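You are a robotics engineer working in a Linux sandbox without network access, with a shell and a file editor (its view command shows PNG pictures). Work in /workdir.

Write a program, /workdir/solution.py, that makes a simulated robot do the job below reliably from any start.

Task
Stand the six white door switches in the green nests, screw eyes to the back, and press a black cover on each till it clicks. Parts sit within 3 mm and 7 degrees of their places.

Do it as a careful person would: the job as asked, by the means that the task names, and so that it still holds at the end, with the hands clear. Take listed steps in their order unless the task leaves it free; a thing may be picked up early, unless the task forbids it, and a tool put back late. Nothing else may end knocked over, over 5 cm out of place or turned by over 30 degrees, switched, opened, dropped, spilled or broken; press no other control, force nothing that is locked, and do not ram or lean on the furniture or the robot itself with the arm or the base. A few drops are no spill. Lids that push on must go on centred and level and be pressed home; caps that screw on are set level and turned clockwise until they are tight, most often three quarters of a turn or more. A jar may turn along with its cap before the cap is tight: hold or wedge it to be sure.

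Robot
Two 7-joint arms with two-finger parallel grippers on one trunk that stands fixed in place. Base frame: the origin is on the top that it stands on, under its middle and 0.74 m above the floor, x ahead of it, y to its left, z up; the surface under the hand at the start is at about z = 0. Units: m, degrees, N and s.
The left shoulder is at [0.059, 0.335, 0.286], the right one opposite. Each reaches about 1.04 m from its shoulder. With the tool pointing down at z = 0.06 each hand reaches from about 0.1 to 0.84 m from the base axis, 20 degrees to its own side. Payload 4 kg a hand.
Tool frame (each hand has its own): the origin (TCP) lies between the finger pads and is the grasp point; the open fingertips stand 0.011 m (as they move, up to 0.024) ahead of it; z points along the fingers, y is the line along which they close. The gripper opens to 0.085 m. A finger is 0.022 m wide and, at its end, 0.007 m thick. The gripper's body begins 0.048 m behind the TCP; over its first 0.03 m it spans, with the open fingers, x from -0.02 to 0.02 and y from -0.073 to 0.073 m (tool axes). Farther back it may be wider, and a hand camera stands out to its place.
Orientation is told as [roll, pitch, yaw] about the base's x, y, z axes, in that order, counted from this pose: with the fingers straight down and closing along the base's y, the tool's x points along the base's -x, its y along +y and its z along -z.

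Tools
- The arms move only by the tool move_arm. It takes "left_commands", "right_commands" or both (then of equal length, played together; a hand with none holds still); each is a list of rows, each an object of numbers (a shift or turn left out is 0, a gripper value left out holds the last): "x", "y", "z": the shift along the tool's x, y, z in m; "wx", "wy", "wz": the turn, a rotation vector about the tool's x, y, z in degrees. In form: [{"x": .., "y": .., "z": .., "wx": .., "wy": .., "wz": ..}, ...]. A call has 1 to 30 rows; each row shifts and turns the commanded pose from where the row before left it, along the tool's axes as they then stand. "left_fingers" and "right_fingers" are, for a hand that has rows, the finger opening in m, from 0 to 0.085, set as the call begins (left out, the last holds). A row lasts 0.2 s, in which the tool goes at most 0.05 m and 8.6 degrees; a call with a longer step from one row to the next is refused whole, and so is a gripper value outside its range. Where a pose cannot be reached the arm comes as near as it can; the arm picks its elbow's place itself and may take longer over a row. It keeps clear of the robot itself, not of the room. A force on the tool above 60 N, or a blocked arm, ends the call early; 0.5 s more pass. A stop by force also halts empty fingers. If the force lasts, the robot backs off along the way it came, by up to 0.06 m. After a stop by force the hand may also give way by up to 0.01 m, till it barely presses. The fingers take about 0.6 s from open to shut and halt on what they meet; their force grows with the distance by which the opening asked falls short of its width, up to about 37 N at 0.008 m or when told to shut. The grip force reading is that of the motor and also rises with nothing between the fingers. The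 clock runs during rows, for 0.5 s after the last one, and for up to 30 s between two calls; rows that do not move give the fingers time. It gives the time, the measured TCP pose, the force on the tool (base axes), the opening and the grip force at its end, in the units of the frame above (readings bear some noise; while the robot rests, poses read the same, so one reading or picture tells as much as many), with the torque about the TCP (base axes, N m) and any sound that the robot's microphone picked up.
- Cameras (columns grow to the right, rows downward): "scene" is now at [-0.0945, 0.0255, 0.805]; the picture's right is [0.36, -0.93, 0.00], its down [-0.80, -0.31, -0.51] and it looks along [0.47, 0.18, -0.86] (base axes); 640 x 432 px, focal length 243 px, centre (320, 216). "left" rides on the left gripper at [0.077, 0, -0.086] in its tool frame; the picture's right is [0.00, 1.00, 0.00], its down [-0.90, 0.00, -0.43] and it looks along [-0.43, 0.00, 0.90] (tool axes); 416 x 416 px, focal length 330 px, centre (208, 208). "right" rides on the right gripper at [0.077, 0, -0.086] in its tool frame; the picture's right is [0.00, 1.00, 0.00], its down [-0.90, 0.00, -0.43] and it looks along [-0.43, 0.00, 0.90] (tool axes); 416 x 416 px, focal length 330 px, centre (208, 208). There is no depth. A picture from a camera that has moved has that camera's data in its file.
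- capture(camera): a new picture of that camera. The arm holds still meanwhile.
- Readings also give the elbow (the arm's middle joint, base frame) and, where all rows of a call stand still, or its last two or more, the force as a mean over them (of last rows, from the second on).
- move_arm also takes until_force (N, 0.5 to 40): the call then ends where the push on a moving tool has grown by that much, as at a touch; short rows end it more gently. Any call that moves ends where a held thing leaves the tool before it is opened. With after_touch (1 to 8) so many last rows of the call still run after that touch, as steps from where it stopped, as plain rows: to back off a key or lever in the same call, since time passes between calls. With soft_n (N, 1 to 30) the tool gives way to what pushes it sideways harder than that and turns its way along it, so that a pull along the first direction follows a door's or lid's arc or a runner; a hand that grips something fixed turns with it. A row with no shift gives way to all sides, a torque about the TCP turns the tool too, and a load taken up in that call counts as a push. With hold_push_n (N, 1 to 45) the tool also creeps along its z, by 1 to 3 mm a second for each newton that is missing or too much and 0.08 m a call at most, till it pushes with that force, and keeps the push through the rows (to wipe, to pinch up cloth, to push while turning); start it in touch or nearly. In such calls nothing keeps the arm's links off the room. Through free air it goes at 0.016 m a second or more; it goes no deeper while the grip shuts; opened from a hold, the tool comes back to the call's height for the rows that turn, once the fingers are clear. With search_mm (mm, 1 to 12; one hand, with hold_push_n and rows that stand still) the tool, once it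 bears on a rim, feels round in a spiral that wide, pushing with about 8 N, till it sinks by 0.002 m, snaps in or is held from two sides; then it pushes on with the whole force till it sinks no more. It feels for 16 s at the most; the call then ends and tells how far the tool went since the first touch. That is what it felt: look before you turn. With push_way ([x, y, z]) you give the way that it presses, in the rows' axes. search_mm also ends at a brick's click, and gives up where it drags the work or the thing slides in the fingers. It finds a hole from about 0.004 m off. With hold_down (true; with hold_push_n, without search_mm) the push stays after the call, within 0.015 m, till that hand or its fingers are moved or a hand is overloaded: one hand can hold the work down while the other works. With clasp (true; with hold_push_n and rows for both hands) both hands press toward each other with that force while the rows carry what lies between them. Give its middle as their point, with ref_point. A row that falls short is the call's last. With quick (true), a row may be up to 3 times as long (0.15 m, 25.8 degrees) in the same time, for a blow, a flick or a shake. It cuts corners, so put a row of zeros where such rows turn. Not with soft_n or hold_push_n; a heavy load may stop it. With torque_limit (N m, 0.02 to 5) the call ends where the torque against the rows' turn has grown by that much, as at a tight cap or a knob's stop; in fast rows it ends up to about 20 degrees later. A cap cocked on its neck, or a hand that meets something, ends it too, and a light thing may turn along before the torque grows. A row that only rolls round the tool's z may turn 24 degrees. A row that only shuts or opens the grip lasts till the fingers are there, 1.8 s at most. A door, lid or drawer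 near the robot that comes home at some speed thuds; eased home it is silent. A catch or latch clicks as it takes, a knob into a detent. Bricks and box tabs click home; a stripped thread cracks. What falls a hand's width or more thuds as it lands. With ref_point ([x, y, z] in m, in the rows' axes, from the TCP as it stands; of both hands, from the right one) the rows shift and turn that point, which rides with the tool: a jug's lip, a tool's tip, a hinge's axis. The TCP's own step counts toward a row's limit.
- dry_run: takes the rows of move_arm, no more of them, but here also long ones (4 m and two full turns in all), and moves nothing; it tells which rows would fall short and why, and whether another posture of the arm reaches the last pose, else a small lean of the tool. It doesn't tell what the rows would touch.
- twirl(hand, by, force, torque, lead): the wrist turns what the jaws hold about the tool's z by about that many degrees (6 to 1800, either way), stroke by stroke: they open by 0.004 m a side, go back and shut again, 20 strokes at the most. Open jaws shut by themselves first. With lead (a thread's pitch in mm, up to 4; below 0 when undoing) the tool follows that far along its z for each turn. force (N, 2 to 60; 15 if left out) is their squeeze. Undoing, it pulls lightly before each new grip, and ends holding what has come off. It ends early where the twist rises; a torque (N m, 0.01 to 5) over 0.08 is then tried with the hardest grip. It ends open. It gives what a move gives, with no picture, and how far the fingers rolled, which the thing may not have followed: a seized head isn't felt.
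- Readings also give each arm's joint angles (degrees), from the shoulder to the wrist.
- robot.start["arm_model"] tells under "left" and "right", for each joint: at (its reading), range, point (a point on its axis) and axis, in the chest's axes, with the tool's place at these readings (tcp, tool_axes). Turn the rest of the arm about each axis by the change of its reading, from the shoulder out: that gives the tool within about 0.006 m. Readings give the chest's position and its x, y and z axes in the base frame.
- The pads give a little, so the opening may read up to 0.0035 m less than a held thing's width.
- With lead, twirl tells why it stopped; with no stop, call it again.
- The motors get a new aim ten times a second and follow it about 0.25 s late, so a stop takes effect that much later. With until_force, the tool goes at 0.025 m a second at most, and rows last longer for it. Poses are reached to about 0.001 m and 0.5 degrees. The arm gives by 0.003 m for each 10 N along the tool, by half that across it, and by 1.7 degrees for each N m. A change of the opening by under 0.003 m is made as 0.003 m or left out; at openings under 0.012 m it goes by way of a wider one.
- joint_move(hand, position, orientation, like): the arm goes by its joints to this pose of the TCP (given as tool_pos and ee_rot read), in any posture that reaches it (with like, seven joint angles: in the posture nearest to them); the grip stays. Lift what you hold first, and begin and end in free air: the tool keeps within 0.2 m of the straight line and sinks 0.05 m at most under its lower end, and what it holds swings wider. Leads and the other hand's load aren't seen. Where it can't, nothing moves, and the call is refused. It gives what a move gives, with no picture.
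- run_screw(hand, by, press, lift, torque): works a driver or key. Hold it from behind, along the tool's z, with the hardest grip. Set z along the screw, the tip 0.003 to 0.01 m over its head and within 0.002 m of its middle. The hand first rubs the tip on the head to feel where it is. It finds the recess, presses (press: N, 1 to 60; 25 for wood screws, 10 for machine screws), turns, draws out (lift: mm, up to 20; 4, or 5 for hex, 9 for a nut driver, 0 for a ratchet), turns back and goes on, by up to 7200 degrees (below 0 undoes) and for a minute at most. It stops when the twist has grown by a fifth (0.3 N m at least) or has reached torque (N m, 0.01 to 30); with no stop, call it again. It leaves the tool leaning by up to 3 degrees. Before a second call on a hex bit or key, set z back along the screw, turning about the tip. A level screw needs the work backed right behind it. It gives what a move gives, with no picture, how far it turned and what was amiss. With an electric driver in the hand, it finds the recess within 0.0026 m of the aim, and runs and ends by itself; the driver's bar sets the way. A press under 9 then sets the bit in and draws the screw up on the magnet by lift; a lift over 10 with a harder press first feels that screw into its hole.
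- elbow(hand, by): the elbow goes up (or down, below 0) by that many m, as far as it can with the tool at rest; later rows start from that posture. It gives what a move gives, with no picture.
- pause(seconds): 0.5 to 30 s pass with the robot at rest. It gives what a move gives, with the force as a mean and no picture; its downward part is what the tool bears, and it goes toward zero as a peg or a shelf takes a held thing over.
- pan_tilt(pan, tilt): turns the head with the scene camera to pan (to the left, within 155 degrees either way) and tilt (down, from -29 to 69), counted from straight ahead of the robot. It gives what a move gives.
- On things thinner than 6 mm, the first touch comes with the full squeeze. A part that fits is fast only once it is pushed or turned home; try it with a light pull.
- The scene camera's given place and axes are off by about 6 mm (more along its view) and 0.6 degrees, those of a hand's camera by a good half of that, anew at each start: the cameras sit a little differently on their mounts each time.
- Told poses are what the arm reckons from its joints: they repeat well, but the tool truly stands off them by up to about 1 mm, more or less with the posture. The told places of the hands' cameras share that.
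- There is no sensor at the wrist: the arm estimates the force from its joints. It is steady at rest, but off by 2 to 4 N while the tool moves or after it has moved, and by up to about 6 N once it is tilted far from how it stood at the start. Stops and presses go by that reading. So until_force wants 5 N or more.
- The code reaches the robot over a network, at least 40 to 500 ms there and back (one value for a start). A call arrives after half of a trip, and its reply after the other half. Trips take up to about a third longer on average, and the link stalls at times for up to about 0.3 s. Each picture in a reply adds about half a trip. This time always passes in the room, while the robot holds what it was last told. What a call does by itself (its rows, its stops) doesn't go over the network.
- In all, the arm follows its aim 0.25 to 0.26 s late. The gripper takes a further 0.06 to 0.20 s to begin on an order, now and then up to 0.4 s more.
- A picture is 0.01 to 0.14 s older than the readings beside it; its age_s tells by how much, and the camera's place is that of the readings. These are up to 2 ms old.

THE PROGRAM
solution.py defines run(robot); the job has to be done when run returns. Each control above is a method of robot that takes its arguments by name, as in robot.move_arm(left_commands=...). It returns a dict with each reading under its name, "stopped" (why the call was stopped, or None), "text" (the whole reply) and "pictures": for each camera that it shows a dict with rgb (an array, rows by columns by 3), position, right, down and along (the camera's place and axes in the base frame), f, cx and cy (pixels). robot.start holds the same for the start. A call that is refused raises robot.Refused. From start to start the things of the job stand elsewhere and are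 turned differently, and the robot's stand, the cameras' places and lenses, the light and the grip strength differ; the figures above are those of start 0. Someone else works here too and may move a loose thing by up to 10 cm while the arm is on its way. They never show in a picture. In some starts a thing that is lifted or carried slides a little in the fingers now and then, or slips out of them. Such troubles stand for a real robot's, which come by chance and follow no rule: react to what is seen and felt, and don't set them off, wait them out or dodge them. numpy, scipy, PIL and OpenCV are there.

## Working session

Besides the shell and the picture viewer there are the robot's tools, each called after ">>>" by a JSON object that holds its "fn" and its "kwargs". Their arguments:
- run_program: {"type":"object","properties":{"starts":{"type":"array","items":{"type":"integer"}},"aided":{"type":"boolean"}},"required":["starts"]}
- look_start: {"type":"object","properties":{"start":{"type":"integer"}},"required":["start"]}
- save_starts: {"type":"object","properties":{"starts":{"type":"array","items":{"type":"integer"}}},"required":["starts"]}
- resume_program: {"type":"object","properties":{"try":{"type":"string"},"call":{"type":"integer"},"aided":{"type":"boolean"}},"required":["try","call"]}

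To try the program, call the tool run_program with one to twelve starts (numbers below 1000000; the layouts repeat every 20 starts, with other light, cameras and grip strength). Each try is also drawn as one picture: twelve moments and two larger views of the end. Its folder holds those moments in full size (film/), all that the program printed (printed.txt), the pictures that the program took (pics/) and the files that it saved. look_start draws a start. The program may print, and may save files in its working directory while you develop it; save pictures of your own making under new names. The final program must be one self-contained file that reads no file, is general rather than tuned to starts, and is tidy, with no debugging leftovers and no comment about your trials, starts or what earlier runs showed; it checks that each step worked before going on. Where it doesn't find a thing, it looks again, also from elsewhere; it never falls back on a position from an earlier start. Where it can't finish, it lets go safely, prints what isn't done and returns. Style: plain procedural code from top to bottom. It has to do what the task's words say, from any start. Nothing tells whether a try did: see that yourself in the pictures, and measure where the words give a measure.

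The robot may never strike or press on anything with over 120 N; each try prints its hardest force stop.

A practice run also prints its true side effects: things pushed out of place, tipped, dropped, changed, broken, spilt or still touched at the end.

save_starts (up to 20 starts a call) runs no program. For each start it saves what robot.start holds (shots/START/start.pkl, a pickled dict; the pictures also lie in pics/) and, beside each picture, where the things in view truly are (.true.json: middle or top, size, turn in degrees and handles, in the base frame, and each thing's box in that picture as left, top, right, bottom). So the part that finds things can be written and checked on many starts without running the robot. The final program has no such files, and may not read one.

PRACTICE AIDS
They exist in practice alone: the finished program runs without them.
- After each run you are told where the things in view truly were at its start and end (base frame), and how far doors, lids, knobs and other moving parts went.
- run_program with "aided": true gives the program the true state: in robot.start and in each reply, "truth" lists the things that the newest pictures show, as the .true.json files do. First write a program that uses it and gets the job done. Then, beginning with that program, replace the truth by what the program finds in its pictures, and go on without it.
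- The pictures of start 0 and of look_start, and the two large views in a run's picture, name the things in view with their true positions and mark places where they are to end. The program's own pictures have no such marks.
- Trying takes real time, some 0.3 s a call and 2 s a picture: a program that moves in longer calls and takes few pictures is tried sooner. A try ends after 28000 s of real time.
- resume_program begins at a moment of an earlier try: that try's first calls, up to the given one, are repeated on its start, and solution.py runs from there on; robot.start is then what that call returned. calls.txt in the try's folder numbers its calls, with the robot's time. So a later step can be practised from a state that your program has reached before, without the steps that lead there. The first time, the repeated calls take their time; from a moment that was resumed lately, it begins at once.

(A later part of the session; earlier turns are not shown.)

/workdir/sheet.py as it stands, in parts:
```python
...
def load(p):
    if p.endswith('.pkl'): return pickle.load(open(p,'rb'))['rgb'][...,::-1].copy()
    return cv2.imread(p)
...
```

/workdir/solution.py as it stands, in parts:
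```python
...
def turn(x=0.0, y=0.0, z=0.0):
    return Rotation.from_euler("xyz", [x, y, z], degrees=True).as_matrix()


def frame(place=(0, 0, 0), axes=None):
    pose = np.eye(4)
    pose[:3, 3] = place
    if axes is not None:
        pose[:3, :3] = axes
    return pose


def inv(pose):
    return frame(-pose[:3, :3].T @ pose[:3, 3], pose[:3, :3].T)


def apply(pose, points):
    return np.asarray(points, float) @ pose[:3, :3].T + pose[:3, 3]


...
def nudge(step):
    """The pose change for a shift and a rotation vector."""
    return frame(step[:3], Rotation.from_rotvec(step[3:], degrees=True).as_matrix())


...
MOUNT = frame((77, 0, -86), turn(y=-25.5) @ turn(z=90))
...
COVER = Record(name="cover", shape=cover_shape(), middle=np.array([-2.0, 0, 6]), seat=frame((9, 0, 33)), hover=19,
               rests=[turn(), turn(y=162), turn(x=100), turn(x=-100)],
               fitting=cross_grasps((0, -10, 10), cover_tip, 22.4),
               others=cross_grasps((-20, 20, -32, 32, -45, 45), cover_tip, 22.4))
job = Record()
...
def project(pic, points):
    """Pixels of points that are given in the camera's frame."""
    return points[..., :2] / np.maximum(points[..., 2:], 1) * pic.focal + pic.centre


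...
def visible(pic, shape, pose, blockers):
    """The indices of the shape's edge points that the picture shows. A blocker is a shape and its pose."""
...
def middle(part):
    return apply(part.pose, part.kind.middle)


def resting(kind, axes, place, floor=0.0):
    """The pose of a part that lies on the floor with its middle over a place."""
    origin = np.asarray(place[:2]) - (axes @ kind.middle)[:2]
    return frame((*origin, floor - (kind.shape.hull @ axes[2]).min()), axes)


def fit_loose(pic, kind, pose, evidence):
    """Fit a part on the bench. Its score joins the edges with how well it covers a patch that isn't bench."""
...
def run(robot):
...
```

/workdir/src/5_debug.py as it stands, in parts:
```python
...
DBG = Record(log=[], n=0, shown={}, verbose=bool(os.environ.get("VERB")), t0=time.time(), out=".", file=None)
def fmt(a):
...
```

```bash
    place = SHOULDER[hand] + turn(z=bearing)[:, 0] * distance - axes @ WRIST
    return frame((place[0], place[1], z), axes)


def in_reach(hand, pose):
    values = polar(hand, pose)
    return 255 < length(apply(pose, WRIST) - SHOULDER[hand]) < 715 and values[0] > 170 and 12 < values[5] < 348


def sweep(hand, start, end, timing):
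    """Poses between two sets of polar values. Timing is the part of the way over which the tool turns."""
    def pose_at(share):
        turned = np.interp(share, timing, (0, 1))
        return from_polar(hand, start + (end - start) * np.repeat((share, turned), 3))

    shares = np.linspace(0, 1, 21)
    poses = [pose_at(share) for share in shares]
    steps = np.array([gap(a, b) for a, b in zip(poses, poses[1:])])
    effort = np.r_[0, np.cumsum(np.maximum(length(steps[:, :3]) / 36, length(steps[:, 3:]) / 7.5) + 1e-6)]
    return [pose_at(share) for share in np.interp(np.linspace(0, effort[-1], math.ceil(effort[-1]) + 1), effort, shares)]


def routes(hand, start, goal, points, heights):
    """Clear ways to a pose, the lowest first: each goes up, across and down."""
    first, last = polar(hand, start), polar(hand, goal)
    if start is job.aim[hand]:
        joints = job.reading[hand + "_joint angles"]
        first[5] += 360 * round((180 - SIDE[hand] * (joints[4] + joints[6]) - first[5]) / 360)
    for level, timing in product((0, 100, 120, 145, 180, 240, 330), ((0, 1), (0, 0.5), (0.5, 1))):
        first[2], last[2] = max(start[2, 3], level), max(goal[2, 3], level)
        if level and level <= min(start[2, 3], goal[2, 3]):
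            continue
        across = sweep(hand, first, last, timing)
        if all(room(heights, points, pose) > 10 for a, b in zip(across, across[1:]) for pose in line(a, b, 15)):
            legs = [(start, across[0]), None, (across[-1], goal)]
            yield [line(*leg) if leg else across[1:] for leg in legs if not (leg and close(*leg, 0.01, 0.01))]


def rehearse(hand, legs):
    """Ask the robot whether it can follow these legs, with the other arm out of the way."""
    park("left" if hand == "right" else "right")
    stride = math.ceil(sum(map(len, legs)) / (30 - len(legs)))
    path = [pose for leg in legs for pose in leg[::-stride][::-1]]
    answer = job.robot.dry_run(**{hand + "_commands": rows(job.aim[hand], path)})
    if hand + " hand would fall short" in answer: note("    dry run", hand, len(path), str(answer[hand + " hand would fall short"])[:200])  #D
    return hand + " hand would fall short" not in answer


def carried_points(opening, kind=None, pose=None):
    points = hand_points(round(opening))
    return np.r_[points, apply(pose, kind.shape.hull)] if kind else points


def travel(hand, goal, check=True):
    """Take a hand, with what it holds, over everything on the bench to a pose."""
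    held = (job.held.kind, job.held.pose) if job.held else ()
    for legs in islice(routes(hand, job.aim[hand], goal, carried_points(grip_width(hand), *held), height_map()), 4):
        if not check or rehearse(hand, legs):
            job.parked.discard(hand)
            return all(arrive(hand, leg) for leg in legs)
    return False


def park(hand):
    """Hold an arm up and out at its own side."""
    if hand not in job.parked:
        goal = from_polar(hand, (400, SIDE[hand] * 55, 340, 0, 0, 180))
        if not travel(hand, goal, check=False):
            note("park failed", hand)  #D
        job.parked.add(hand)


def capture(hand):
    shot = job.robot.capture(camera=hand)["pictures"][hand]
    axes = Rotation.from_matrix(np.c_[shot["right"], shot["down"], shot["along"]]).as_matrix() @ MOUNT[:3, :3].T
    return picture(shot, hand, frame(tool_pose(hand)[:3, 3], axes), grip_width(hand))


def view(target, distance, variant=0):
    """Take a picture of a place on the bench from about straight above, with an empty hand. Variants look from other sides."""
    heights, options = height_map(), []
    for hand, yaw, lean in product(SIDE, range(0, 360, 30), (25, 10, -5)):
        axes = turn(y=lean, z=yaw) @ DOWN
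        pose = frame(np.array([*target[:2], 0]) - axes @ apply(MOUNT, (0, 0, distance)), axes)
        if in_reach(hand, pose) and room(heights, hand_points(OPEN), pose) > 10:
            values, now = polar(hand, pose), polar(hand, job.aim[hand])
            cost = abs(lean - (10 if variant else 25)) * 15 + abs(values[0] - 450) * 0.5 + 100 * (hand in job.parked)
            options.append((cost + abs(abs(values[5] - now[5]) - (120 if variant else 0)) * 0.6, hand, pose))
    for _, hand, pose in sorted(options, key=lambda option: option[0])[:10]:
        set_fingers(hand, OPEN)
        if travel(hand, pose):
            if hand not in job.calibrated:
                set_fingers(hand, 40)
                narrow = capture(hand)
                set_fingers(hand, OPEN)
                calibrate([narrow, capture(hand)])
            return capture(hand)
    note("no view of", target)  #D
    return None


E
cat > 4_job.py <<'E'
# ---------------------------------------------------------------- the job

SURVEY = [(410, -110), (160, -110), (130, 170), (410, 150), (330, 420)]
APPROACH = 45


def survey(variant=0):
    """Look over the whole bench ahead for the fixture and the parts."""
    pics = [pic for pic in (view(spot, 440, variant) for spot in SURVEY) if pic]
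    if job.fixture is None:
        find_fixture(pics)
    if job.fixture is not None:
        for pic in pics:
            take_stock(pic)


def look_around(place):
    """Look closely round a place, from two sides."""
    for variant in (0, 1):
        pic = view(place, 260, variant) or view(place, 440, variant)
        if pic:
            take_stock(pic)


def open_nests(kind):
    return [nest for nest, parts in enumerate(job.fitted) if len(parts) == (0 if kind is SWITCH else 1)]


def seat_pose(kind, nest):
    return job.fixture @ NESTS[nest] @ kind.seat


def candidates(kind):
    """The loose parts nearest to the fixture, as many as are needed; those that leave the least choice come first."""
    parts = sorted((part for part in job.loose if part.kind is kind), key=lambda part: length(middle(part) - job.fixture[:3, 3]))
    return sorted(parts[:len(open_nests(kind))], key=lambda part: -length(middle(part) - SHOULDER["right"]))


def can_hold(hand, pose, hold, heights):
    """Whether a hand has the reach and the room to grip or let go of a part at this pose."""
    tool = pose @ hold.pose
    return (tool[2, 2] < -0.3 and in_reach(hand, tool) and in_reach(hand, raised(tool, APPROACH))
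            and all(room(heights, hand_points(round(opening)), tool) > 0.3 for opening in (hold.opening, hold.width)))


def free_spots(kind, heights):
    """Poses on open bench from which a part can be fitted, the nearest to the fixture first."""
    clear = cv2.dilate(heights, disc(22)) < 1
    places = [apply(job.fixture, (x, y, 0)) for x, y in product(span(240, 30), span(330, 30))]
    places = sorted((place for place in places if clear[tuple(cells(place)[::-1])]), key=lambda p: length(p - job.fixture[:3, 3]))
    for place, yaw in product(places[:40], (0, 45, -45, 90, -90, 135, -135, 180)):
        pose = resting(kind, turn(z=yaw) @ kind.rests[0], place)
        if any(can_hold(hand, pose, hold, heights) and can_hold(hand, seat_pose(kind, nest), hold, heights)
               for hand, hold in product(SIDE, kind.fitting[:2]) for nest in open_nests(kind)):
            yield pose


def options(kind):
    """Ways to go on, the best first: straight into a nest, or else to a better place on the bench."""
    for direct, part in product((True, False), candidates(kind)):
        heights = height_map(without=part)
        hands = sorted(SIDE, key=lambda hand: abs(length(middle(part)[:2] - SHOULDER[hand][:2]) - 450))
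        for hold, hand in product(kind.fitting if direct else kind.fitting + kind.others, hands):
            if can_hold(hand, part.pose, hold, heights):
                if direct:
                    targets = ((nest, seat_pose(kind, nest)) for nest in open_nests(kind))
                else:
                    targets = ((None, pose) for pose in free_spots(kind, heights))
                for nest, pose in islice((target for target in targets if can_hold(hand, target[1], hold, heights)), 3):
                    yield Record(part=part, hand=hand, grasp=hold, nest=nest, target=pose, heights=heights)


def choose_plan(kind):
    """The first option for which the whole way is clear and in reach."""
    for plan in islice(options(kind), 60):
        hand, hold = plan.hand, plan.grasp
        take, put = plan.part.pose @ hold.pose, plan.target @ hold.pose
        over_take, over_put = raised(take, APPROACH), raised(put, kind.hover)
        fetch = next(routes(hand, job.aim[hand], over_take, carried_points(hold.opening), plan.heights), None)
        bring = next(routes(hand, over_take, raised(put, APPROACH), carried_points(hold.width, kind, inv(hold.pose)), plan.heights), None)
        if fetch and bring and rehearse(hand, fetch + [[take], [over_take]] + bring + [[put]]):
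            note("PLAN", kind.name, hand, "nest", plan.nest, "part", plan.part.pose, "tool", take, "to", put)  #D
            return plan
    return None


def holding(hand):
    return job.held is not None and grip_width(hand) > 4


def pick(plan):
    """Look at the part from just above, grip it and lift it; says whether it is in the hand."""
    hand, hold, planned = plan.hand, plan.grasp, plan.part
    set_fingers(hand, hold.opening)
    if not travel(hand, raised(planned.pose @ hold.pose, APPROACH)):
        return False
    pic = capture(hand)
    take_stock(pic)
    part = next((part for part in job.loose if part.seen is pic and length(middle(part) - middle(planned)) < 16), None)
    if part is None:
        note("not there")  #D
        job.loose = [part for part in job.loose if part is not planned]
        look_around(middle(planned))
        return False
    if part.kind is not planned.kind or not close(part.pose, planned.pose, 10, 15):
        return False
    take = part.pose @ hold.pose
    if room(height_map(without=part), hand_points(hold.opening), take) < -1:
        return False
    if go_straight(hand, raised(take, 22)) and feel_to(hand, take):
        set_fingers(hand, 0)
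        note("  grip", round(grip_width(hand), 1), job.reading[hand + "_grasp_force"], "err", (tool_pose(hand) - take)[:3, 3].round(1))  #D
        if abs(grip_width(hand) - hold.width) < 3:
            job.loose = [other for other in job.loose if other is not part]
            pose = inv(tool_pose(hand)) @ part.pose
            job.held = Record(kind=part.kind, grasp=hold, pose=inv(hold.pose))
            job.held.pose[[0, 2], 3] = pose[[0, 2], 3]
            go_straight(hand, raised(take, APPROACH))
            return True
        set_fingers(hand, hold.opening)
    go_straight(hand, raised(job.aim[hand], APPROACH))
    return False


def let_go(hand):
    """Open the fingers and lift the hand clear."""
    set_fingers(hand, max(job.held.grasp.opening, round(grip_width(hand))))
    job.held = None
    go_straight(hand, raised(job.aim[hand], APPROACH))


def line_up(plan):
    """Bring the held part over its target, going by a picture of both; gives the tool's pose at the target."""
    hand, kind = plan.hand, job.held.kind
    for _ in range(4):
        if not holding(hand):
            break
        pic = capture(hand)
        if not find_in_hand(pic) or plan.nest is not None and not refit_fixture(pic):
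            break
        put = (plan.target if plan.nest is None else seat_pose(kind, plan.nest)) @ inv(job.held.pose)
        over = raised(put, kind.hover)
        if close(pic.tool, over, 2.5, 2):
            return put if go_straight(hand, over) else None
        if over[2, 3] < job.aim[hand][2, 3] - 5:
            go_straight(hand, raised(over, job.aim[hand][2, 3] - over[2, 3]))
        go_straight(hand, over)
    return None


def insert_switch(hand, put):
    """Lower the switch into its pocket; says whether it reached the bottom."""
    feel_to(hand, raised(put, -2), stride=4)
    note("  insert", (tool_pose(hand) - put)[:3, 3].round(1), job.reading[hand + "_contact_force"])  #D
    return tool_pose(hand)[2, 3] - put[2, 3] < 3


def press_cover(hand, put):
    """Set the cover on its switch and press ever harder; says whether it clicked."""
    job.heard = ""
    feel_to(hand, raised(put, 2), stride=4)
    for depth in (-4, -7, -10, -13):
        move(hand, line(job.aim[hand], raised(put, depth), 1.5))
        note("  press", depth, (tool_pose(hand) - put)[:3, 3].round(1), job.reading[hand + "_contact_force"], job.heard)  #D
        if "snap" in job.heard or job.reading[hand + "_contact_force"][2] > 34:
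            break
    move(hand, line(job.aim[hand], raised(put, tool_pose(hand)[2, 3] - put[2, 3]), 5))
    return "snap" in job.heard


def deliver(plan):
    """Carry the held part to its target and leave it there, or else somewhere safe."""
    hand, kind = plan.hand, job.held.kind
    if travel(hand, raised(plan.target @ inv(job.held.pose), APPROACH)):
        go_straight(hand, raised(plan.target @ inv(job.held.pose), kind.hover + 2))
    for _ in range(4):
        put = line_up(plan)
        if put is None:
            break
        if plan.nest is None:
            feel_to(hand, put, stride=4)
            let_go(hand)
            take_stock(capture(hand))
            return
        if (insert_switch if kind is SWITCH else press_cover)(hand, put):
            let_go(hand)
            pic = capture(hand)
            refit_fixture(pic)
            pose = find_in_nest(pic, kind, plan.nest)
            if pose is not None:
                job.fitted[plan.nest].append(Record(kind=kind, pose=pose))
            return
        go_straight(hand, raised(put, kind.hover))
    note("DELIVERY FAILED", holding(hand), tool_pose(hand))  #D
    place = tool_pose(hand)[:3, 3]
    let_go(hand)
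    look_around(place)


def fit_all(kind):
    """Fit parts of one kind until no nest is open for them, or nothing more can be done."""
    searches = 0
    for _ in range(30):
        if not open_nests(kind):
            break
        plan = choose_plan(kind)
        if plan is None:
            searches += 1
            if searches > 2:
                break
            note("NO PLAN", [part.pose for part in candidates(kind)])  #D
            survey(searches)
        elif pick(plan):
            deliver(plan)


def run(robot):
    robot = debug_begin(robot)  #D
    vars(job).update(robot=robot, reading=robot.start, heard="", parked=set(), calibrated=set(), held=None, loose=[],
                     fixture=None, fitted=[[] for _ in NESTS], free=np.zeros(MAP_SIZE, bool), mount=dict.fromkeys(SIDE, MOUNT))
    job.aim = {hand: tool_pose(hand) for hand in SIDE}
    survey()
    if job.fixture is not None:
        for kind in (SWITCH, COVER):
            fit_all(kind)
    for hand in SIDE:
        park(hand)
    switches, covers = (sum(len(parts) > level for parts in job.fitted) for level in (0, 1))
    print(f"{switches} of 6 switches stand in their nests, and {covers} of 6 covers are pressed on.")
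E
cat > 5_debug.py <<'E'


# ---- debug
import pickle, time, traceback, os
DBG = Record(log=[], n=0, shown={}, verbose=bool(os.environ.get("VERB")), t0=time.time(), out=".", file=None)


def fmt(a):
    if isinstance(a, np.ndarray) and a.shape == (4, 4):
        R = a[:3, :3] @ DOWN if a[2, 2] < -0.3 and False else a[:3, :3]
        return "<%.1f %.1f %.1f|%.1f %.1f %.1f>" % (*a[:3, 3], *Rotation.from_matrix(R).as_euler("xyz", degrees=True))
    if isinstance(a, (list, tuple)):
        return "[" + " ".join(map(fmt, a)) + "]"
    if isinstance(a, np.ndarray):
        return "(" + " ".join("%g" % v for v in a.ravel()) + ")"
    return str(a)


def note(*a, quiet=False):
    line_ = "%3d " % DBG.n + " ".join(map(fmt, a))
    if DBG.file: DBG.file.write(line_ + "\n"); DBG.file.flush()
    if DBG.verbose: print(line_)


def show(pic, shape, pose, blockers):
    if getattr(DBG, "pic", None) is not pic:
        DBG.pic = pic
        DBG.im = cv2.resize((255 * np.clip(pic.rgb[..., ::-1] / 255, 0, 1) ** 0.7).astype(np.uint8), None, fx=2, fy=2, interpolation=cv2.INTER_CUBIC)
    i = visible(pic, shape, pose, blockers)
    for u, v in (project(pic, apply(inv(pic.camera) @ pose, shape.points[i])) + 0.5) * 2:
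        DBG.im[int(v), int(u)] = (0, 255, 255) if shape is FIXTURE else (0, 0, 255)
    cv2.imwrite(f"{DBG.out}/fit_{getattr(pic, 'n', 0):03d}.jpg", DBG.im, [cv2.IMWRITE_JPEG_QUALITY, 92])


class Recorder:
    def __init__(self, robot):
        self.robot, self.start, self.Refused = robot, robot.start, robot.Refused
        self.f = open("record.pkl", "wb")
        self.dump("start", {}, robot.start)

    def dump(self, name, kw, reply):
        r = {k: v for k, v in reply.items() if k != "pictures"}
        r["pictures"] = {c: {**p, "rgb": cv2.imencode(".png", p["rgb"])[1]} for c, p in reply.get("pictures", {}).items()}
        pickle.dump((name, kw, r), self.f); self.f.flush()

    def __getattr__(self, name):
        def call(**kw):
            reply = getattr(self.robot, name)(**kw)
            DBG.n += 1
            self.dump(name, kw, reply)
            return reply
        return call


_picture = picture


def picture(*a):
    pic = _picture(*a)
    pic.n = DBG.n
    return pic


def debug_begin(robot):
    DBG.n = 0
    DBG.file = open(f"{DBG.out}/log.txt", "w")
    return robot if getattr(robot, "replay", False) is True else Recorder(robot)
E
cd /workdir; cat > build.py <<'E'
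import sys,glob,re
final=len(sys.argv)>1 and sys.argv[1]=='final'
files=sorted(glob.glob('/workdir/src/[1-4]_*.py'))+([] if final else ['/workdir/src/5_debug.py'])
t=''.join(open(f).read() for f in files)
if final: t=''.join(l for l in t.splitlines(True) if not l.rstrip().endswith('#D'))
open(sys.argv[2] if len(sys.argv)>2 else '/workdir/solution.py','w').write(t)
print(len(t.splitlines()),'lines')
E
python3 build.py; cat > t_cal.py <<'E'
import pickle,time,numpy as np,cv2
import solution as S
S.job.mount=dict.fromkeys(S.SIDE,S.MOUNT); S.job.calibrated=set(); S.DBG.verbose=True; S.job.held=None
def P(n,h,w): 
    p=pickle.load(open(n,'rb')); return S.picture(p,h,np.eye(4),w)
t=time.time()
d2,d3,d4='runs/002_start0/','runs/003_start0/','runs/004_start0/'
S.calibrate([P(d2+'sw4.pkl','right',85.1),P(d2+'fix1.pkl','right',85.1),P(d3+'fing40.pkl','right',40),P(d3+'fing60.pkl','right',59.9),P(d3+'fing30.pkl','right',30)])
S.calibrate([P(d3+'lc0.pkl','left',85.1),P(d3+'lf2.pkl','left',85.1),P(d4+'c0.pkl','left',36.3),P(d4+'c8.pkl','left',36.3)])
print(time.time()-t)
ims=[]
for n,h,w in [(d3+'lc0.pkl','left',85.1),(d4+'c0.pkl','left',36.3),(d4+'c3.pkl','left',22.6),(d3+'fing60.pkl','right',59.9),(d3+'fing18.pkl','right',18.1),(d2+'sw2.pkl','right',85.1)]:
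    p=P(n,h,w); m=S.silhouette(p,S.hand_things(p),0)
    im=(255*np.clip(p.rgb[...,::-1]/255,0,1)**.6).astype(np.uint8).copy()
    cv2.drawContours(im,cv2.findContours(m.astype(np.uint8),cv2.RETR_LIST,cv2.CHAIN_APPROX_NONE)[0],-1,(0,0,255),1)
    ims.append(np.vstack([im,cv2.cvtColor((p.other*255).astype(np.uint8),cv2.COLOR_GRAY2BGR)]))
cv2.imwrite('v/a.png',cv2.resize(np.hstack(ims),None,fx=.8,fy=.8,interpolation=cv2.INTER_AREA))
E
python3 t_cal.py
```

```text
1135 lines
  0 calibrate right 85.1 (0.77 -0.97 -5.44 0.21 0.1 0.07) 0.86
  0 calibrate right 85.1 (0.76 -1.04 -5.42 0.16 0.11 0.08) 0.76
  0 calibrate right 40 (0.76 -1.11 -5.21 0.19 0.09 0.03) 0.9
  0 calibrate right 59.9 (0.79 -1 -5.03 0.21 0.08 0.06) 0.89
  0 calibrate right 30 (0.71 -1.04 -5.35 0.21 0.11 0.03) 0.89
  0 calibrate left 85.1 (0.49 -2 -1.83 0.18 -0.16 0.09) 0.84
  0 calibrate left 85.1 (0.46 -2.02 -1.82 0.16 -0.13 0.09) 0.83
  0 calibrate left 36.3 (0.5 -2.14 -1.65 0.15 -0.14 0.1) 0.9
  0 calibrate left 36.3 (0.57 -2.23 -1.89 0.13 -0.17 0.13) 0.86
6.992882966995239
```

View /workdir/v/a.png

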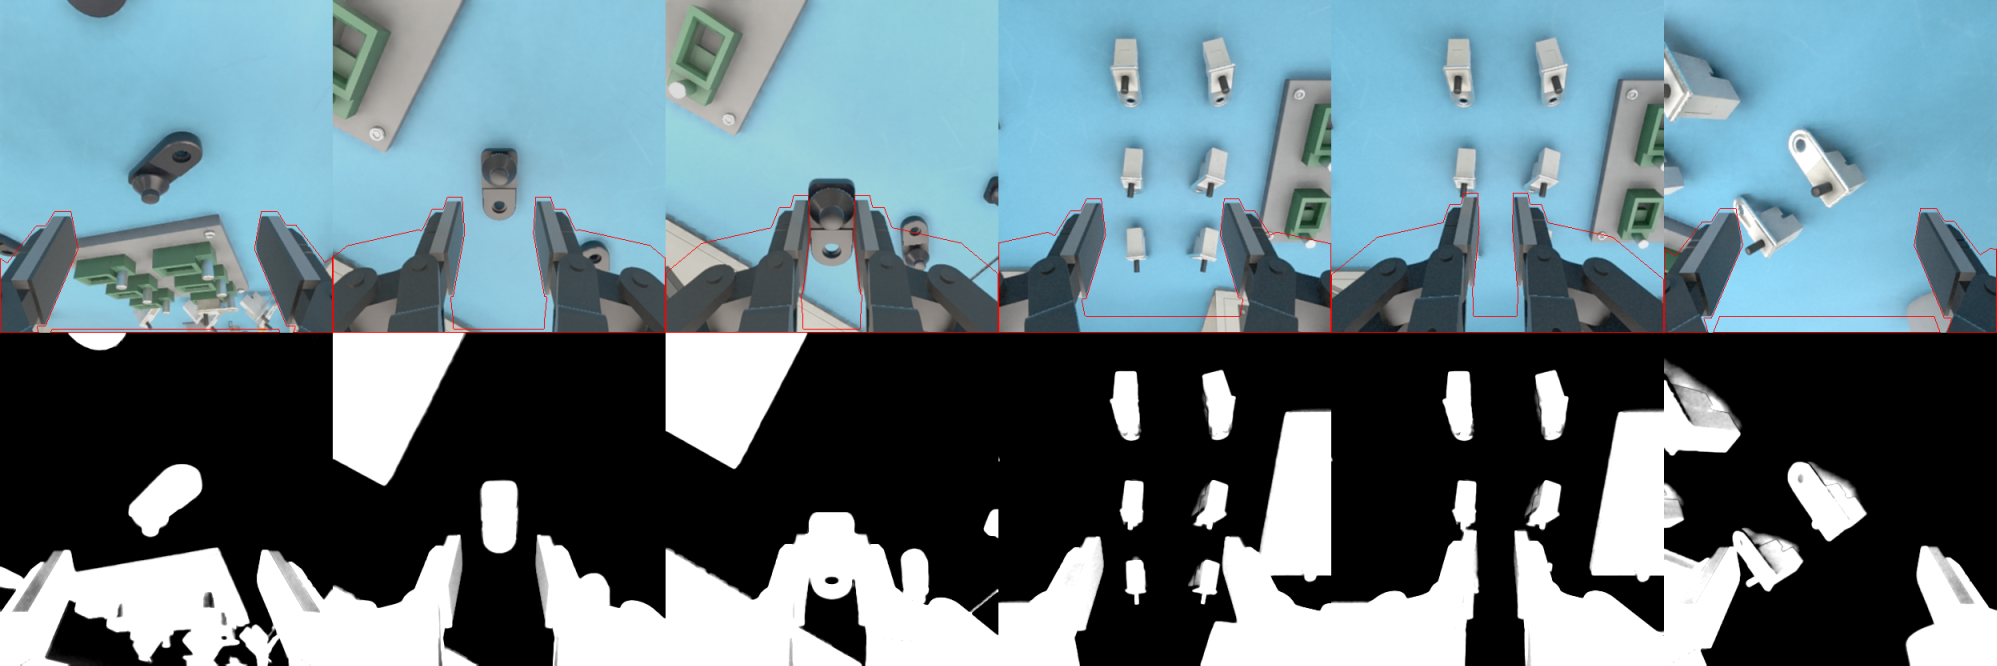

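>>> {"fn": "run_program", "kwargs": {"starts": [0]}}

```text
start 0: the program crashed; ended at 419 s after 211 calls; force stops 0; side effects: none; picture: runs/005_start0/film.png
truly, at the start (base frame, m): white door switch middle [0.242, -0.011, 0.008], turned 13.0 degrees; white door switch middle [0.242, -0.076, 0.008], turned 1.0 degrees; white door switch middle [0.322, -0.013, 0.008], turned -20.0 degrees; white door switch middle [0.322, -0.076, 0.008], turned -4.0 degrees; white door switch middle [0.402, -0.013, 0.008], turned -20.0 degrees; white door switch middle [0.402, -0.076, 0.008], turned 7.0 degrees; black switch cover middle [0.402, 0.386, 0.008], turned -137.0 degrees; black switch cover middle [0.221, 0.388, 0.008], turned 145.0 degrees; black switch cover middle [0.32, 0.422, 0.008], turned 117.0 degrees; black switch cover middle [0.381, 0.287, 0.008], turned 33.0 degrees; black switch cover middle [0.211, 0.242, 0.008], turned -86.0 degrees; black switch cover middle [0.149, 0.305, 0.008], turned 71.0 degrees; fifth switch plunger middle [0.405, -0.014, 0.031], slid to 0.0 (shut 0.0, open 0.008); third switch plunger middle [0.325, -0.014, 0.031], slid to 0.0 (shut 0.0, open 0.008); sixth switch plunger middle [0.406, -0.075, 0.031], slid to 0.0 (shut 0.0, open 0.008); fourth switch plunger middle [0.326, -0.076, 0.031], slid to 0.0 (shut 0.0, open 0.008)
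truly, at the end (base frame, m): white door switch middle [0.363, 0.076, 0.024], turned 0.0 degrees; white door switch middle [0.288, 0.077, 0.024], turned 0.0 degrees; white door switch middle [0.363, 0.13, 0.024], turned 0.0 degrees; white door switch middle [0.289, 0.13, 0.024], turned 0.0 degrees; white door switch middle [0.363, 0.185, 0.024], turned 0.0 degrees; white door switch middle [0.289, 0.184, 0.024], turned 0.0 degrees; black switch cover middle [0.402, 0.386, 0.008], turned -137.0 degrees; black switch cover middle [0.221, 0.388, 0.008], turned 145.0 degrees; black switch cover middle [0.32, 0.422, 0.008], turned 117.0 degrees; black switch cover middle [0.381, 0.287, 0.008], turned 33.0 degrees; black switch cover middle [0.211, 0.242, 0.008], turned -86.0 degrees; black switch cover middle [0.149, 0.305, 0.008], turned 71.0 degrees; third cover tip middle [0.327, 0.41, 0.018], slid to 0.0 (shut 0.0, open 0.004); second cover tip middle [0.232, 0.38, 0.018], slid to 0.0 (shut 0.0, open 0.004); red push seal middle [0.234, 0.592, 0.018], turned -90.0 degrees; first cover tip middle [0.412, 0.395, 0.018], slid to 0.0 (shut 0.0, open 0.004)
truly, parts that move: fifth switch plunger slides from 0 (shut) to 8 (open) mm: 0 at the start, 0 to 0 on the way, 0 at the end; third switch plunger slides from 0 (shut) to 8 (open) mm: 0 at the start, 0 to 0 on the way, 0 at the end; sixth switch plunger slides from 0 (shut) to 8 (open) mm: 0 at the start, 0 to 0 on the way, 0 at the end; fourth switch plunger slides from 0 (shut) to 8 (open) mm: 0 at the start, 0 to 0 on the way, 0 at the end; second switch plunger slides from 0 (shut) to 8 (open) mm: 0 at the start, 0 to 0 on the way, 0 at the end; first switch plunger slides from 0 (shut) to 8 (open) mm: 0 at the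 start, 0 to 0 on the way, 0 at the end; fifth cover tip slides from 0 (shut) to 4 (open) mm: 0 at the start, 0 to 0 on the way, 0 at the end; sixth cover tip slides from 0 (shut) to 4 (open) mm: 0 at the start, 0 to 0 on the way, 0 at the end
Traceback (most recent call last):
  File "solution.py", line 1064, in run
    fit_all(kind)
    ~~~~~~~^^^^^^
  File "solution.py", line 1051, in fit_all
    survey(searches)
    ~~~~~~^^^^^^^^^^
  File "solution.py", line 853, in survey
    take_stock(pic)
    ~~~~~~~~~~^^^^^
  File "solution.py", line 622, in take_stock
    part = recognise(pic, box, evidence)
  File "solution.py", line 585, in recognise
    _, score, _, spot = cv2.minMaxLoc(cv2.matchTemplate(window, mask.astype(np.float32), cv2.TM_CCORR))
                                      ~~~~~~~~~~~~~~~~~^^^^^^^^^^^^^^^^^^^^^^^^^^^^^^^^^^^^^^^^^^^^^^^
cv2.error: OpenCV(4.12.0) /io/opencv/modules/imgproc/src/templmatch.cpp:1179: error: (-215:Assertion failed) _img.size().height <= _templ.size().height && _img.size().width <= _templ.size().width in function 'matchTemplate'
```

```bash
cd /workdir; wc -l src/*; head -75 runs/005_start0/log.txt | cut -c1-200; grep -n "NO PLAN" runs/005_start0/log.txt | cut -c1-500; grep -c "dry run" runs/005_start0/log.txt
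```

```text
  264 src/1_shapes.py
  393 src/2_vision.py
  182 src/3_moves.py
  229 src/4_job.py
   67 src/5_debug.py
 1135 total
  1     move left 3 {} <495.7 566.0 330.0|180.0 0.0 -179.9> err (0.1 0.2 0.3) 0.1 F [0.2 -1.1 -0.4] w 85.1 None 
  2     move left 18 {} <289.4 657.7 340.0|180.0 0.0 55.0> err (0.3 -0.3 0.1) 0.2 F [0.1 -0.3 -0.1] w 85.1 None 
  4     move right 3 {} <376.0 -12.6 330.0|180.0 0.0 180.0> err (-0.4 -0.4 0.2) 0.1 F [1.2 0.4 -0.8] w 85.1 None 
  5     move right 10 {} <424.8 -135.6 330.0|180.0 -25.0 120.0> err (-0 -0.2 -0.4) 0.3 F [-0.2 -0.5 -0.1] w 85.1 None 
  6     move right 2 {} <424.8 -135.6 329.5|180.0 -25.0 120.0> err (-0 0.2 0) 0.1 F [-0.1 -0.4 -0.2] w 85.1 None 
  7     move right 1 {'right_fingers': 0.04} <424.8 -135.6 329.5|-180.0 -25.0 120.0> err (-0 0.1 0) 0.1 F [-0.1 -0.4 -0.2] w 40.3 None 
  9     move right 1 {'right_fingers': 0.085} <424.8 -135.6 329.5|-180.0 -25.0 120.0> err (-0 0.1 -0.1) 0.1 F [-0.1 -0.5 -0.2] w 84.7 None 
 10 calibrate right 40.300000000000004 (0.76 -1.06 -5.1 0.21 0.09 0.05) 0.88
 10 calibrate right 84.7 (0.76 -1.03 -5.31 0.17 0.09 0.03) 0.9
 13     move right 14 {} <185.6 -95.2 329.5|180.0 -25.0 -150.0> err (-0.1 -0.5 0.3) 0.1 F [0.3 0.7 -1.7] w 84.7 None 
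 16     move right 10 {} <155.6 155.2 329.5|180.0 -25.0 150.0> err (-0.7 0.5 0) 0.1 F [0.2 0.6 -0.9] w 84.7 None 
 19     move right 10 {} <410.0 120.4 329.5|180.0 -25.0 90.0> err (0.4 -0.2 0.3) 0.2 F [1.1 1.0 -0.1] w 84.7 None 
 21     move right 25 {} <289.4 -657.7 340.0|180.0 0.0 -55.0> err (0.2 -0 0.9) 0.2 F [2.6 0.8 0.0] w 84.7 None 
 23     move left 25 {} <344.8 445.6 329.5|-180.0 -25.0 -120.0> err (-0.2 0.3 0.1) 0.3 F [0.3 0.8 -0.6] w 85.1 None 
 24     move left 1 {'left_fingers': 0.04} <344.7 445.7 329.5|-180.0 -24.9 -120.1> err (-0.1 0.3 -0.1) 0.2 F [0.2 0.9 -0.5] w 40.3 None 
 26     move left 1 {'left_fingers': 0.085} <344.7 445.7 329.5|-180.0 -24.9 -120.1> err (-0.1 0.3 -0.1) 0.2 F [0.3 0.8 -0.6] w 85.1 None 
 27 calibrate left 40.300000000000004 (0.49 -2.24 -1.94 0.12 -0.14 0.09) 0.87
 27 calibrate left 85.1 (0.39 -2.06 -2.31 0.17 -0.09 0.1) 0.85
 28 nest pattern 0.82 <313.0 129.0 0.0|0.0 0.0 0.0>
 28 fixture 0.77 <316.5 129.6 -0.0|-0.0 -0.0 -0.0>
 28   see switch 0.78 [0.81 0.97 0.0 (122 179 214)] <227.3 -15.9 3.1|0.1 43.0 13.3>
 28   see switch 0.77 [0.78 0.99 0.0 (115 176 207)] <307.7 -8.2 3.1|-0.2 43.0 -20.0>
 28   see switch 0.82 [0.82 1.0 0.0 (148 189 220)] <226.7 -77.1 3.1|-0.3 43.1 0.7>
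 28   see switch 0.69 [0.75 0.93 0.0 (87 147 192)] <387.8 -8.2 3.1|0.3 42.8 -19.6>
 28   see switch 0.76 [0.78 0.98 0.0 (111 169 203)] <307.0 -75.7 3.1|-0.1 43.1 -4.3>
 28   see switch 0.7 [0.76 0.92 0.0 (86 145 181)] <387.1 -78.4 3.1|0.0 42.7 6.7>
 28   unknown cover 0.0  472 <337.0 -271.9 15.1|179.8 18.0 -86.1>
 28   unknown switch 0.29 [0.53 0.55 0.0 (72 96 199)] 416 <392.6 -213.5 14.9|177.7 -86.2 -94.9>
 28   see switch 0.66 [0.75 0.88 0.0 (98 151 168)] <227.6 -15.0 3.1|0.4 42.8 13.6>
 28   see switch 0.58 [0.69 0.84 0.01 (79 145 195)] <308.3 -7.5 3.1|0.1 42.8 -20.0>
 28   see switch 0.69 [0.73 0.94 0.0 (96 150 171)] <227.2 -76.1 3.1|-0.4 42.7 0.1>
 28   see switch 0.67 [0.74 0.9 0.0 (96 167 185)] <307.4 -75.2 3.2|-0.2 43.2 -4.6>
 28   see switch 0.72 [0.73 0.98 0.0 (100 171 186)] <387.9 -77.7 3.2|-0.1 43.1 6.5>
 28   see switch 0.49 [0.6 0.98 0.16 (159 205 223)] <332.8 -268.7 35.5|179.9 20.0 -69.6>
 28   see switch 0.63 [0.7 0.9 0.0 (98 131 163)] <226.9 -15.9 3.0|-0.4 42.5 13.5>
 28   see switch 0.58 [0.62 0.93 0.0 (95 130 158)] <226.4 -77.2 3.1|-0.8 42.7 0.6>
 28   see cover 0.8 [0.9 0.88 0.0 (27 45 55)] <149.0 302.4 15.1|-179.9 17.8 71.2>
 28   see cover 0.75 [0.88 0.86 0.0 (18 30 38)] <218.4 384.1 15.1|-179.8 17.8 134.9>
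 28   see cover 0.81 [0.98 0.83 0.0 (21 35 44)] <209.3 239.0 15.0|-179.7 18.2 -82.6>
 28   see switch 0.57 [0.64 0.89 0.0 (82 131 183)] <387.0 -8.8 3.0|-0.3 42.6 -18.9>
 28   see switch 0.65 [0.68 0.95 0.0 (104 143 182)] <306.6 -8.7 3.1|-0.6 42.5 -19.7>
 28   see switch 0.63 [0.66 0.96 0.0 (103 137 176)] <305.7 -76.5 3.2|-0.9 43.0 -4.5>
 28   see switch 0.63 [0.68 0.94 0.0 (87 127 173)] <386.1 -79.1 3.2|-0.7 43.0 6.8>
 28   see cover 0.6 [0.77 0.84 0.07 (24 36 46)] <220.7 385.0 15.1|-179.8 17.7 140.6>
 28   see cover 0.73 [0.83 0.88 0.0 (19 29 37)] <404.3 381.8 15.1|180.0 17.9 52.6>
 28   see cover 0.77 [0.95 0.81 0.0 (29 46 55)] <382.7 284.3 15.1|-179.8 17.9 37.7>
 28   see cover 0.73 [0.93 0.79 0.0 (23 35 44)] <214.8 238.3 14.9|-179.9 18.2 -94.0>
 28   see switch 0.37 [0.42 0.9 0.03 (68 148 197)] <257.8 -74.1 3.1|0.4 42.9 -177.2>
 28   see cover 0.64 [0.78 0.85 0.04 (34 42 53)] <213.8 240.6 14.9|-179.9 18.2 -91.9>
 28   see cover 0.71 [0.8 0.88 0.01 (29 38 49)] <152.0 303.6 15.1|180.0 17.8 -115.3>
 28   see cover 0.8 [0.98 0.81 0.0 (35 51 60)] <381.5 289.9 15.0|179.9 18.0 27.6>
 28   see cover 0.79 [0.96 0.82 0.0 (37 47 52)] <223.0 388.9 15.2|-179.7 17.7 148.4>
 28   see cover 0.79 [0.98 0.8 0.0 (37 53 62)] <320.3 422.6 14.9|180.0 18.1 117.3>
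 28   see cover 0.77 [0.94 0.82 0.0 (38 56 63)] <402.2 387.6 15.1|179.7 18.0 40.2>
 28   see cover 0.5 [0.6 0.99 0.17 (113 165 185)] <192.9 588.5 15.1|-180.0 18.0 -4.3>
 29     move left 25 {} <289.4 657.7 340.0|180.0 0.0 55.0> err (-0 0.6 -0.1) 0.2 F [-0.6 -0.6 1.6] w 85.1 None 
 30 PLAN switch right nest 0 part <387.0 -8.8 3.0|-0.3 42.6 -18.9> tool <411.4 -16.9 39.8|-179.8 -27.6 161.2> to <347.6 183.6 54.4|-180.0 15.0 180.0>
 31     move right 1 {'right_fingers': 0.033} <289.5 -657.7 340.3|-180.0 0.0 -55.1> err (0.7 0.3 0.5) 0.1 F [2.7 0.6 0.1] w 32.9 None 
 33     move right 30 {} <411.4 -16.9 330.0|-179.8 -27.6 161.2> err (-1.1 1 -0.2) 0.3 F [0.4 -0.9 -2.0] w 32.9 None 
 34     move right 1 {} <411.4 -16.9 330.0|-179.8 -27.6 161.2> err (-1 0.7 0.3) 0.2 F [0.5 -0.7 -1.9] w 32.9 None 
 35     move right 8 {} <411.4 -16.9 84.8|-179.8 -27.6 161.2> err (-1.1 0.2 -0.7) 0.2 F [-1.6 0.3 -1.8] w 32.9 None 
 36   see switch 0.7 [0.78 0.9 0.0 (79 143 194)] <387.3 -7.5 3.2|-0.8 42.4 -21.0>
 36   see switch 0.7 [0.76 0.98 0.05 (114 175 214)] <306.7 -8.9 3.0|-1.5 42.8 -17.9>
 36   see switch 0.75 [0.77 0.97 0.0 (119 157 203)] <306.3 -75.2 3.1|-0.4 43.0 -4.4>
 36   unknown switch 0.0  318 <386.4 -77.8 3.0|-0.4 42.8 7.0>
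 37     move right 2 {} <411.4 -16.2 62.0|-179.4 -27.4 159.2> err (-0.6 0.1 -0.5) 0.5 F [-0.5 0.5 0.4] w 32.9 None 
 38     move right 5 {'until_force': 8} <411.4 -16.2 40.0|-179.4 -27.4 159.2> err (-0.5 0.2 -0.6) 0.3 F [-0.5 1.4 0.2] w 32.9 None 
 39     move right 1 {'right_fingers': 0.0} <411.4 -16.2 40.0|-179.4 -27.4 159.2> err (-0.2 0.3 -0.1) 0.3 F [-0.4 1.4 0.6] w 17.8 None 
 39   grip 17.8 37.1 err (-0.2 0.3 -0.1)
 40     move right 3 {} <411.4 -16.2 85.0|-179.4 -27.4 159.2> err (-0.8 0.6 0) 0.3 F [0.8 0.5 -2.2] w 17.8 None 
 42     move right 8 {} <347.4 183.6 99.2|-180.0 15.0 180.0> err (-0.6 0.4 -0.1) 0.1 F [0.8 -0.6 0.6] w 17.8 None 
 43     move right 2 {} <347.4 183.6 77.2|-180.0 15.0 180.0> err (-0.8 0 -0.4) 0.2 F [0.8 0.1 0.3] w 17.8 None 
 44   in hand 0.86 (-0.02 -0 0.17 -0.28 -0.66 0.01)
 44   refit fixture 0.85 <316.3 130.2 -0.2|-0.1 -0.1 -0.0>
 45     move right 2 {} <347.3 184.4 75.2|-179.7 14.4 180.0> err (-0 0.7 -0.6) 0.2 F [1.4 0.0 0.5] w 17.8 None 
153:108 NO PLAN [<386.1 -79.1 3.2|-0.7 43.0 6.8> <306.3 -75.2 3.1|-0.4 43.0 -4.4>]
242:172 NO PLAN [<399.1 385.8 15.0|179.8 18.2 -127.4> <318.8 423.5 14.7|-180.0 18.1 115.1> <224.0 388.0 15.1|179.8 17.9 -40.0> <381.1 290.7 15.1|180.0 17.7 21.4> <149.8 302.6 14.9|179.9 17.6 -109.0> <212.4 246.8 15.0|179.8 18.0 -87.4>]
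273:190 NO PLAN [<398.8 385.5 15.0|179.8 18.2 -127.4> <318.4 423.2 14.6|179.7 18.2 115.1> <223.3 387.8 15.2|179.7 17.8 -38.2> <380.7 290.4 15.1|-180.0 17.7 21.3> <149.7 303.5 -0.0|0.1 -0.3 71.1> <212.4 244.7 15.0|179.9 17.9 96.5>]
0
```

```bash
cd /workdir; cat > rp.py <<'E'
import pickle,sys,os,re,importlib.util,numpy as np,cv2
def load_mod(path='/workdir/solution.py'):
    sp=importlib.util.spec_from_file_location('sol',path); m=importlib.util.module_from_spec(sp); sp.loader.exec_module(m); return m
def record(d):
    out=[]
    with open(d+'/record.pkl','rb') as f:
        while True:
            try: n,k,r=pickle.load(f)
            except Exception: break
            for p in r['pictures'].values(): p['rgb']=cv2.imdecode(p['rgb'],1)
            out.append((n,k,r))
    return out
class End(BaseException): pass
class Replay:
    replay=True
    class Refused(Exception): pass
    def __init__(s,rec,stop=None): s.rec=rec; s.i=0; s.start=rec[0][2]; s.stop=stop or len(rec)-1
    def __getattr__(s,name):
        def call(**kw):
            s.i+=1; s.mod.DBG.n=s.i
            if s.i>s.stop or s.rec[s.i][0]!=name: raise End(f'{s.i} {name}')
            return s.rec[s.i][2]
        return call
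def replay(d,stop=None,mod=None,verbose=False):
    S=load_mod(mod or d+'/solution.py'); R=Replay(record(d),stop); R.mod=S
    os.makedirs('/tmp/rp',exist_ok=True); S.DBG.out='/tmp/rp'; S.DBG.verbose=verbose
    try: S.run(R)
    except End as e: print('replay ended',e)
    return S
def mounts(S,d):
    m={}
    for l in open(d+'/log.txt'):
        g=re.match(r'\s*\d+ calibrate (\w+) \S+ \((.*)\)',l)
        if g: m.setdefault(g[1],[]).append(np.array(g[2].split(),float))
    return {h:S.MOUNT@S.nudge(np.mean(m[h][-2:],0)) if h in m else S.MOUNT for h in S.SIDE}
def pics(S,d,which=None):
    S.job.mount=mounts(S,d); S.job.held=None; out={}
    class Rb:
        def capture(s,camera): return s.r
    S.job.robot=Rb()
    for i,(n,k,r) in enumerate(record(d)):
        if 'left_tool_pos' in r: S.job.reading=r
        if n=='capture' and (which is None or i in which):
            S.job.robot.r=r; S.DBG.n=i; out[i]=S.capture(k['camera'])
    return out
E
sed -i 's/def note(\*a, quiet=False):/def note(*a, quiet=False):\n    if quiet: return/' src/5_debug.py; python3 build.py
cat > t_rec.py <<'E'
from rp import *
import time
S=load_mod(); d='runs/005_start0'
P=pics(S,d,[20,28,17])
truth=[(402,386,-137),(221,388,145),(320,422,117),(381,287,33),(211,242,-86),(149,305,71)]
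ims=[]
for n,pic in P.items():
  for x,y,yaw in truth:
    T=S.frame((x,y,0),S.turn(z=yaw))
    uv=S.project(pic,S.apply(S.inv(pic.camera),(x,y,8)))
    if (uv<30).any() or (uv>386).any(): continue
    ev=np.where(pic.other>.5,1,-1).astype(np.float32)
    a=S.fit_loose(pic,S.COVER,T,ev)
    b=max((S.fit_loose(pic,S.COVER,S.resting(S.COVER,S.turn(z=yaw+k)@S.COVER.rests[1],S.middle(a)),ev) for k in (0,180)),key=lambda p:p.score)
    print(n,S.fmt(a.pose),a.detail[:3],S.fmt(b.pose),b.detail[:3])
    row=[]
    for p in (None,a,b):
        u,v=uv.astype(int); im=cv2.resize((255*np.clip(pic.rgb[v-28:v+28,u-28:u+28,::-1]/255,0,1)**.6).astype(np.uint8),None,fx=4,fy=4,interpolation=cv2.INTER_CUBIC)
        if p:
            i=S.visible(pic,p.kind.shape,p.pose,[])
            for q in (S.project(pic,S.apply(S.inv(pic.camera)@p.pose,p.kind.shape.points[i]))-(u-28,v-28)+.5)*4: cv2.circle(im,tuple(q.astype(int)),0,(0,0,255),-1)
        row.append(im)
    ims.append(np.vstack(row))
cv2.imwrite('v/a.png',np.hstack(ims[:8]))
E
python3 t_rec.py
```

```text
1136 lines
17 <221.5 387.1 -0.2|0.2 0.0 146.0> (0.75, np.float64(0.84), np.float64(0.0)) <219.9 385.8 15.1|179.9 17.8 147.0> (0.62, np.float64(0.76), np.float64(0.08))
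17 <381.0 287.0 0.0|0.0 0.0 33.0> (0.0, np.float64(1.0), np.float64(0.96)) <376.2 283.9 15.1|-180.0 18.0 -147.0> (0.0, np.float64(1.0), np.float64(0.88))
17 <211.2 241.1 -0.1|0.2 -0.1 -87.6> (0.83, np.float64(0.85), np.float64(0.0)) <209.3 238.9 15.0|-179.7 18.2 -82.5> (0.98, np.float64(0.82), np.float64(0.0))
17 <149.4 304.4 -0.1|0.2 0.0 71.5> (0.83, np.float64(0.84), np.float64(0.0)) <148.0 299.4 15.1|179.9 18.0 -109.3> (0.89, np.float64(0.8), np.float64(0.0))
20 <402.0 384.7 -0.1|0.1 -0.3 -136.8> (0.76, np.float64(0.82), np.float64(0.0)) <407.1 385.2 15.0|-179.9 18.0 49.5> (0.68, np.float64(0.8), np.float64(0.09))
20 <380.8 286.1 -0.1|0.1 -0.1 32.6> (0.84, np.float64(0.8), np.float64(0.0)) <382.7 284.3 15.0|-179.8 17.9 37.7> (0.95, np.float64(0.81), np.float64(0.0))
20 <210.9 241.1 -0.1|0.1 -0.1 -85.8> (0.77, np.float64(0.83), np.float64(0.0)) <212.9 238.6 15.0|180.0 18.1 -83.3> (0.67, np.float64(0.75), np.float64(0.03))
28 <402.4 385.5 -0.0|0.3 -0.1 -137.1> (0.85, np.float64(0.83), np.float64(0.0)) <400.1 385.7 15.0|-179.7 18.0 -133.7> (0.98, np.float64(0.8), np.float64(0.0))
28 <221.7 387.4 -0.1|0.3 -0.0 144.6> (0.81, np.float64(0.81), np.float64(0.0)) <222.9 388.9 15.1|-179.6 17.7 148.4> (0.96, np.float64(0.82), np.float64(0.0))
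28 <320.8 421.6 -0.0|0.0 -0.0 117.2> (0.83, np.float64(0.82), np.float64(0.0)) <320.3 422.6 14.9|180.0 18.1 117.2> (0.98, np.float64(0.8), np.float64(0.0))
28 <381.7 286.6 -0.1|-0.2 0.0 33.4> (0.79, np.float64(0.83), np.float64(0.0)) <381.6 289.8 15.0|179.9 18.0 28.4> (0.96, np.float64(0.8), np.float64(0.0))
28 <211.5 240.8 -0.2|-0.0 0.3 -85.8> (0.74, np.float64(0.82), np.float64(0.0)) <213.2 247.6 15.0|-179.9 18.0 97.6> (0.86, np.float64(0.76), np.float64(0.0))
28 <149.2 304.4 -0.1|-0.2 -0.2 70.2> (0.79, np.float64(0.84), np.float64(0.0)) <152.8 306.7 15.0|-179.8 18.1 74.6> (0.9, np.float64(0.78), np.float64(0.0))
```

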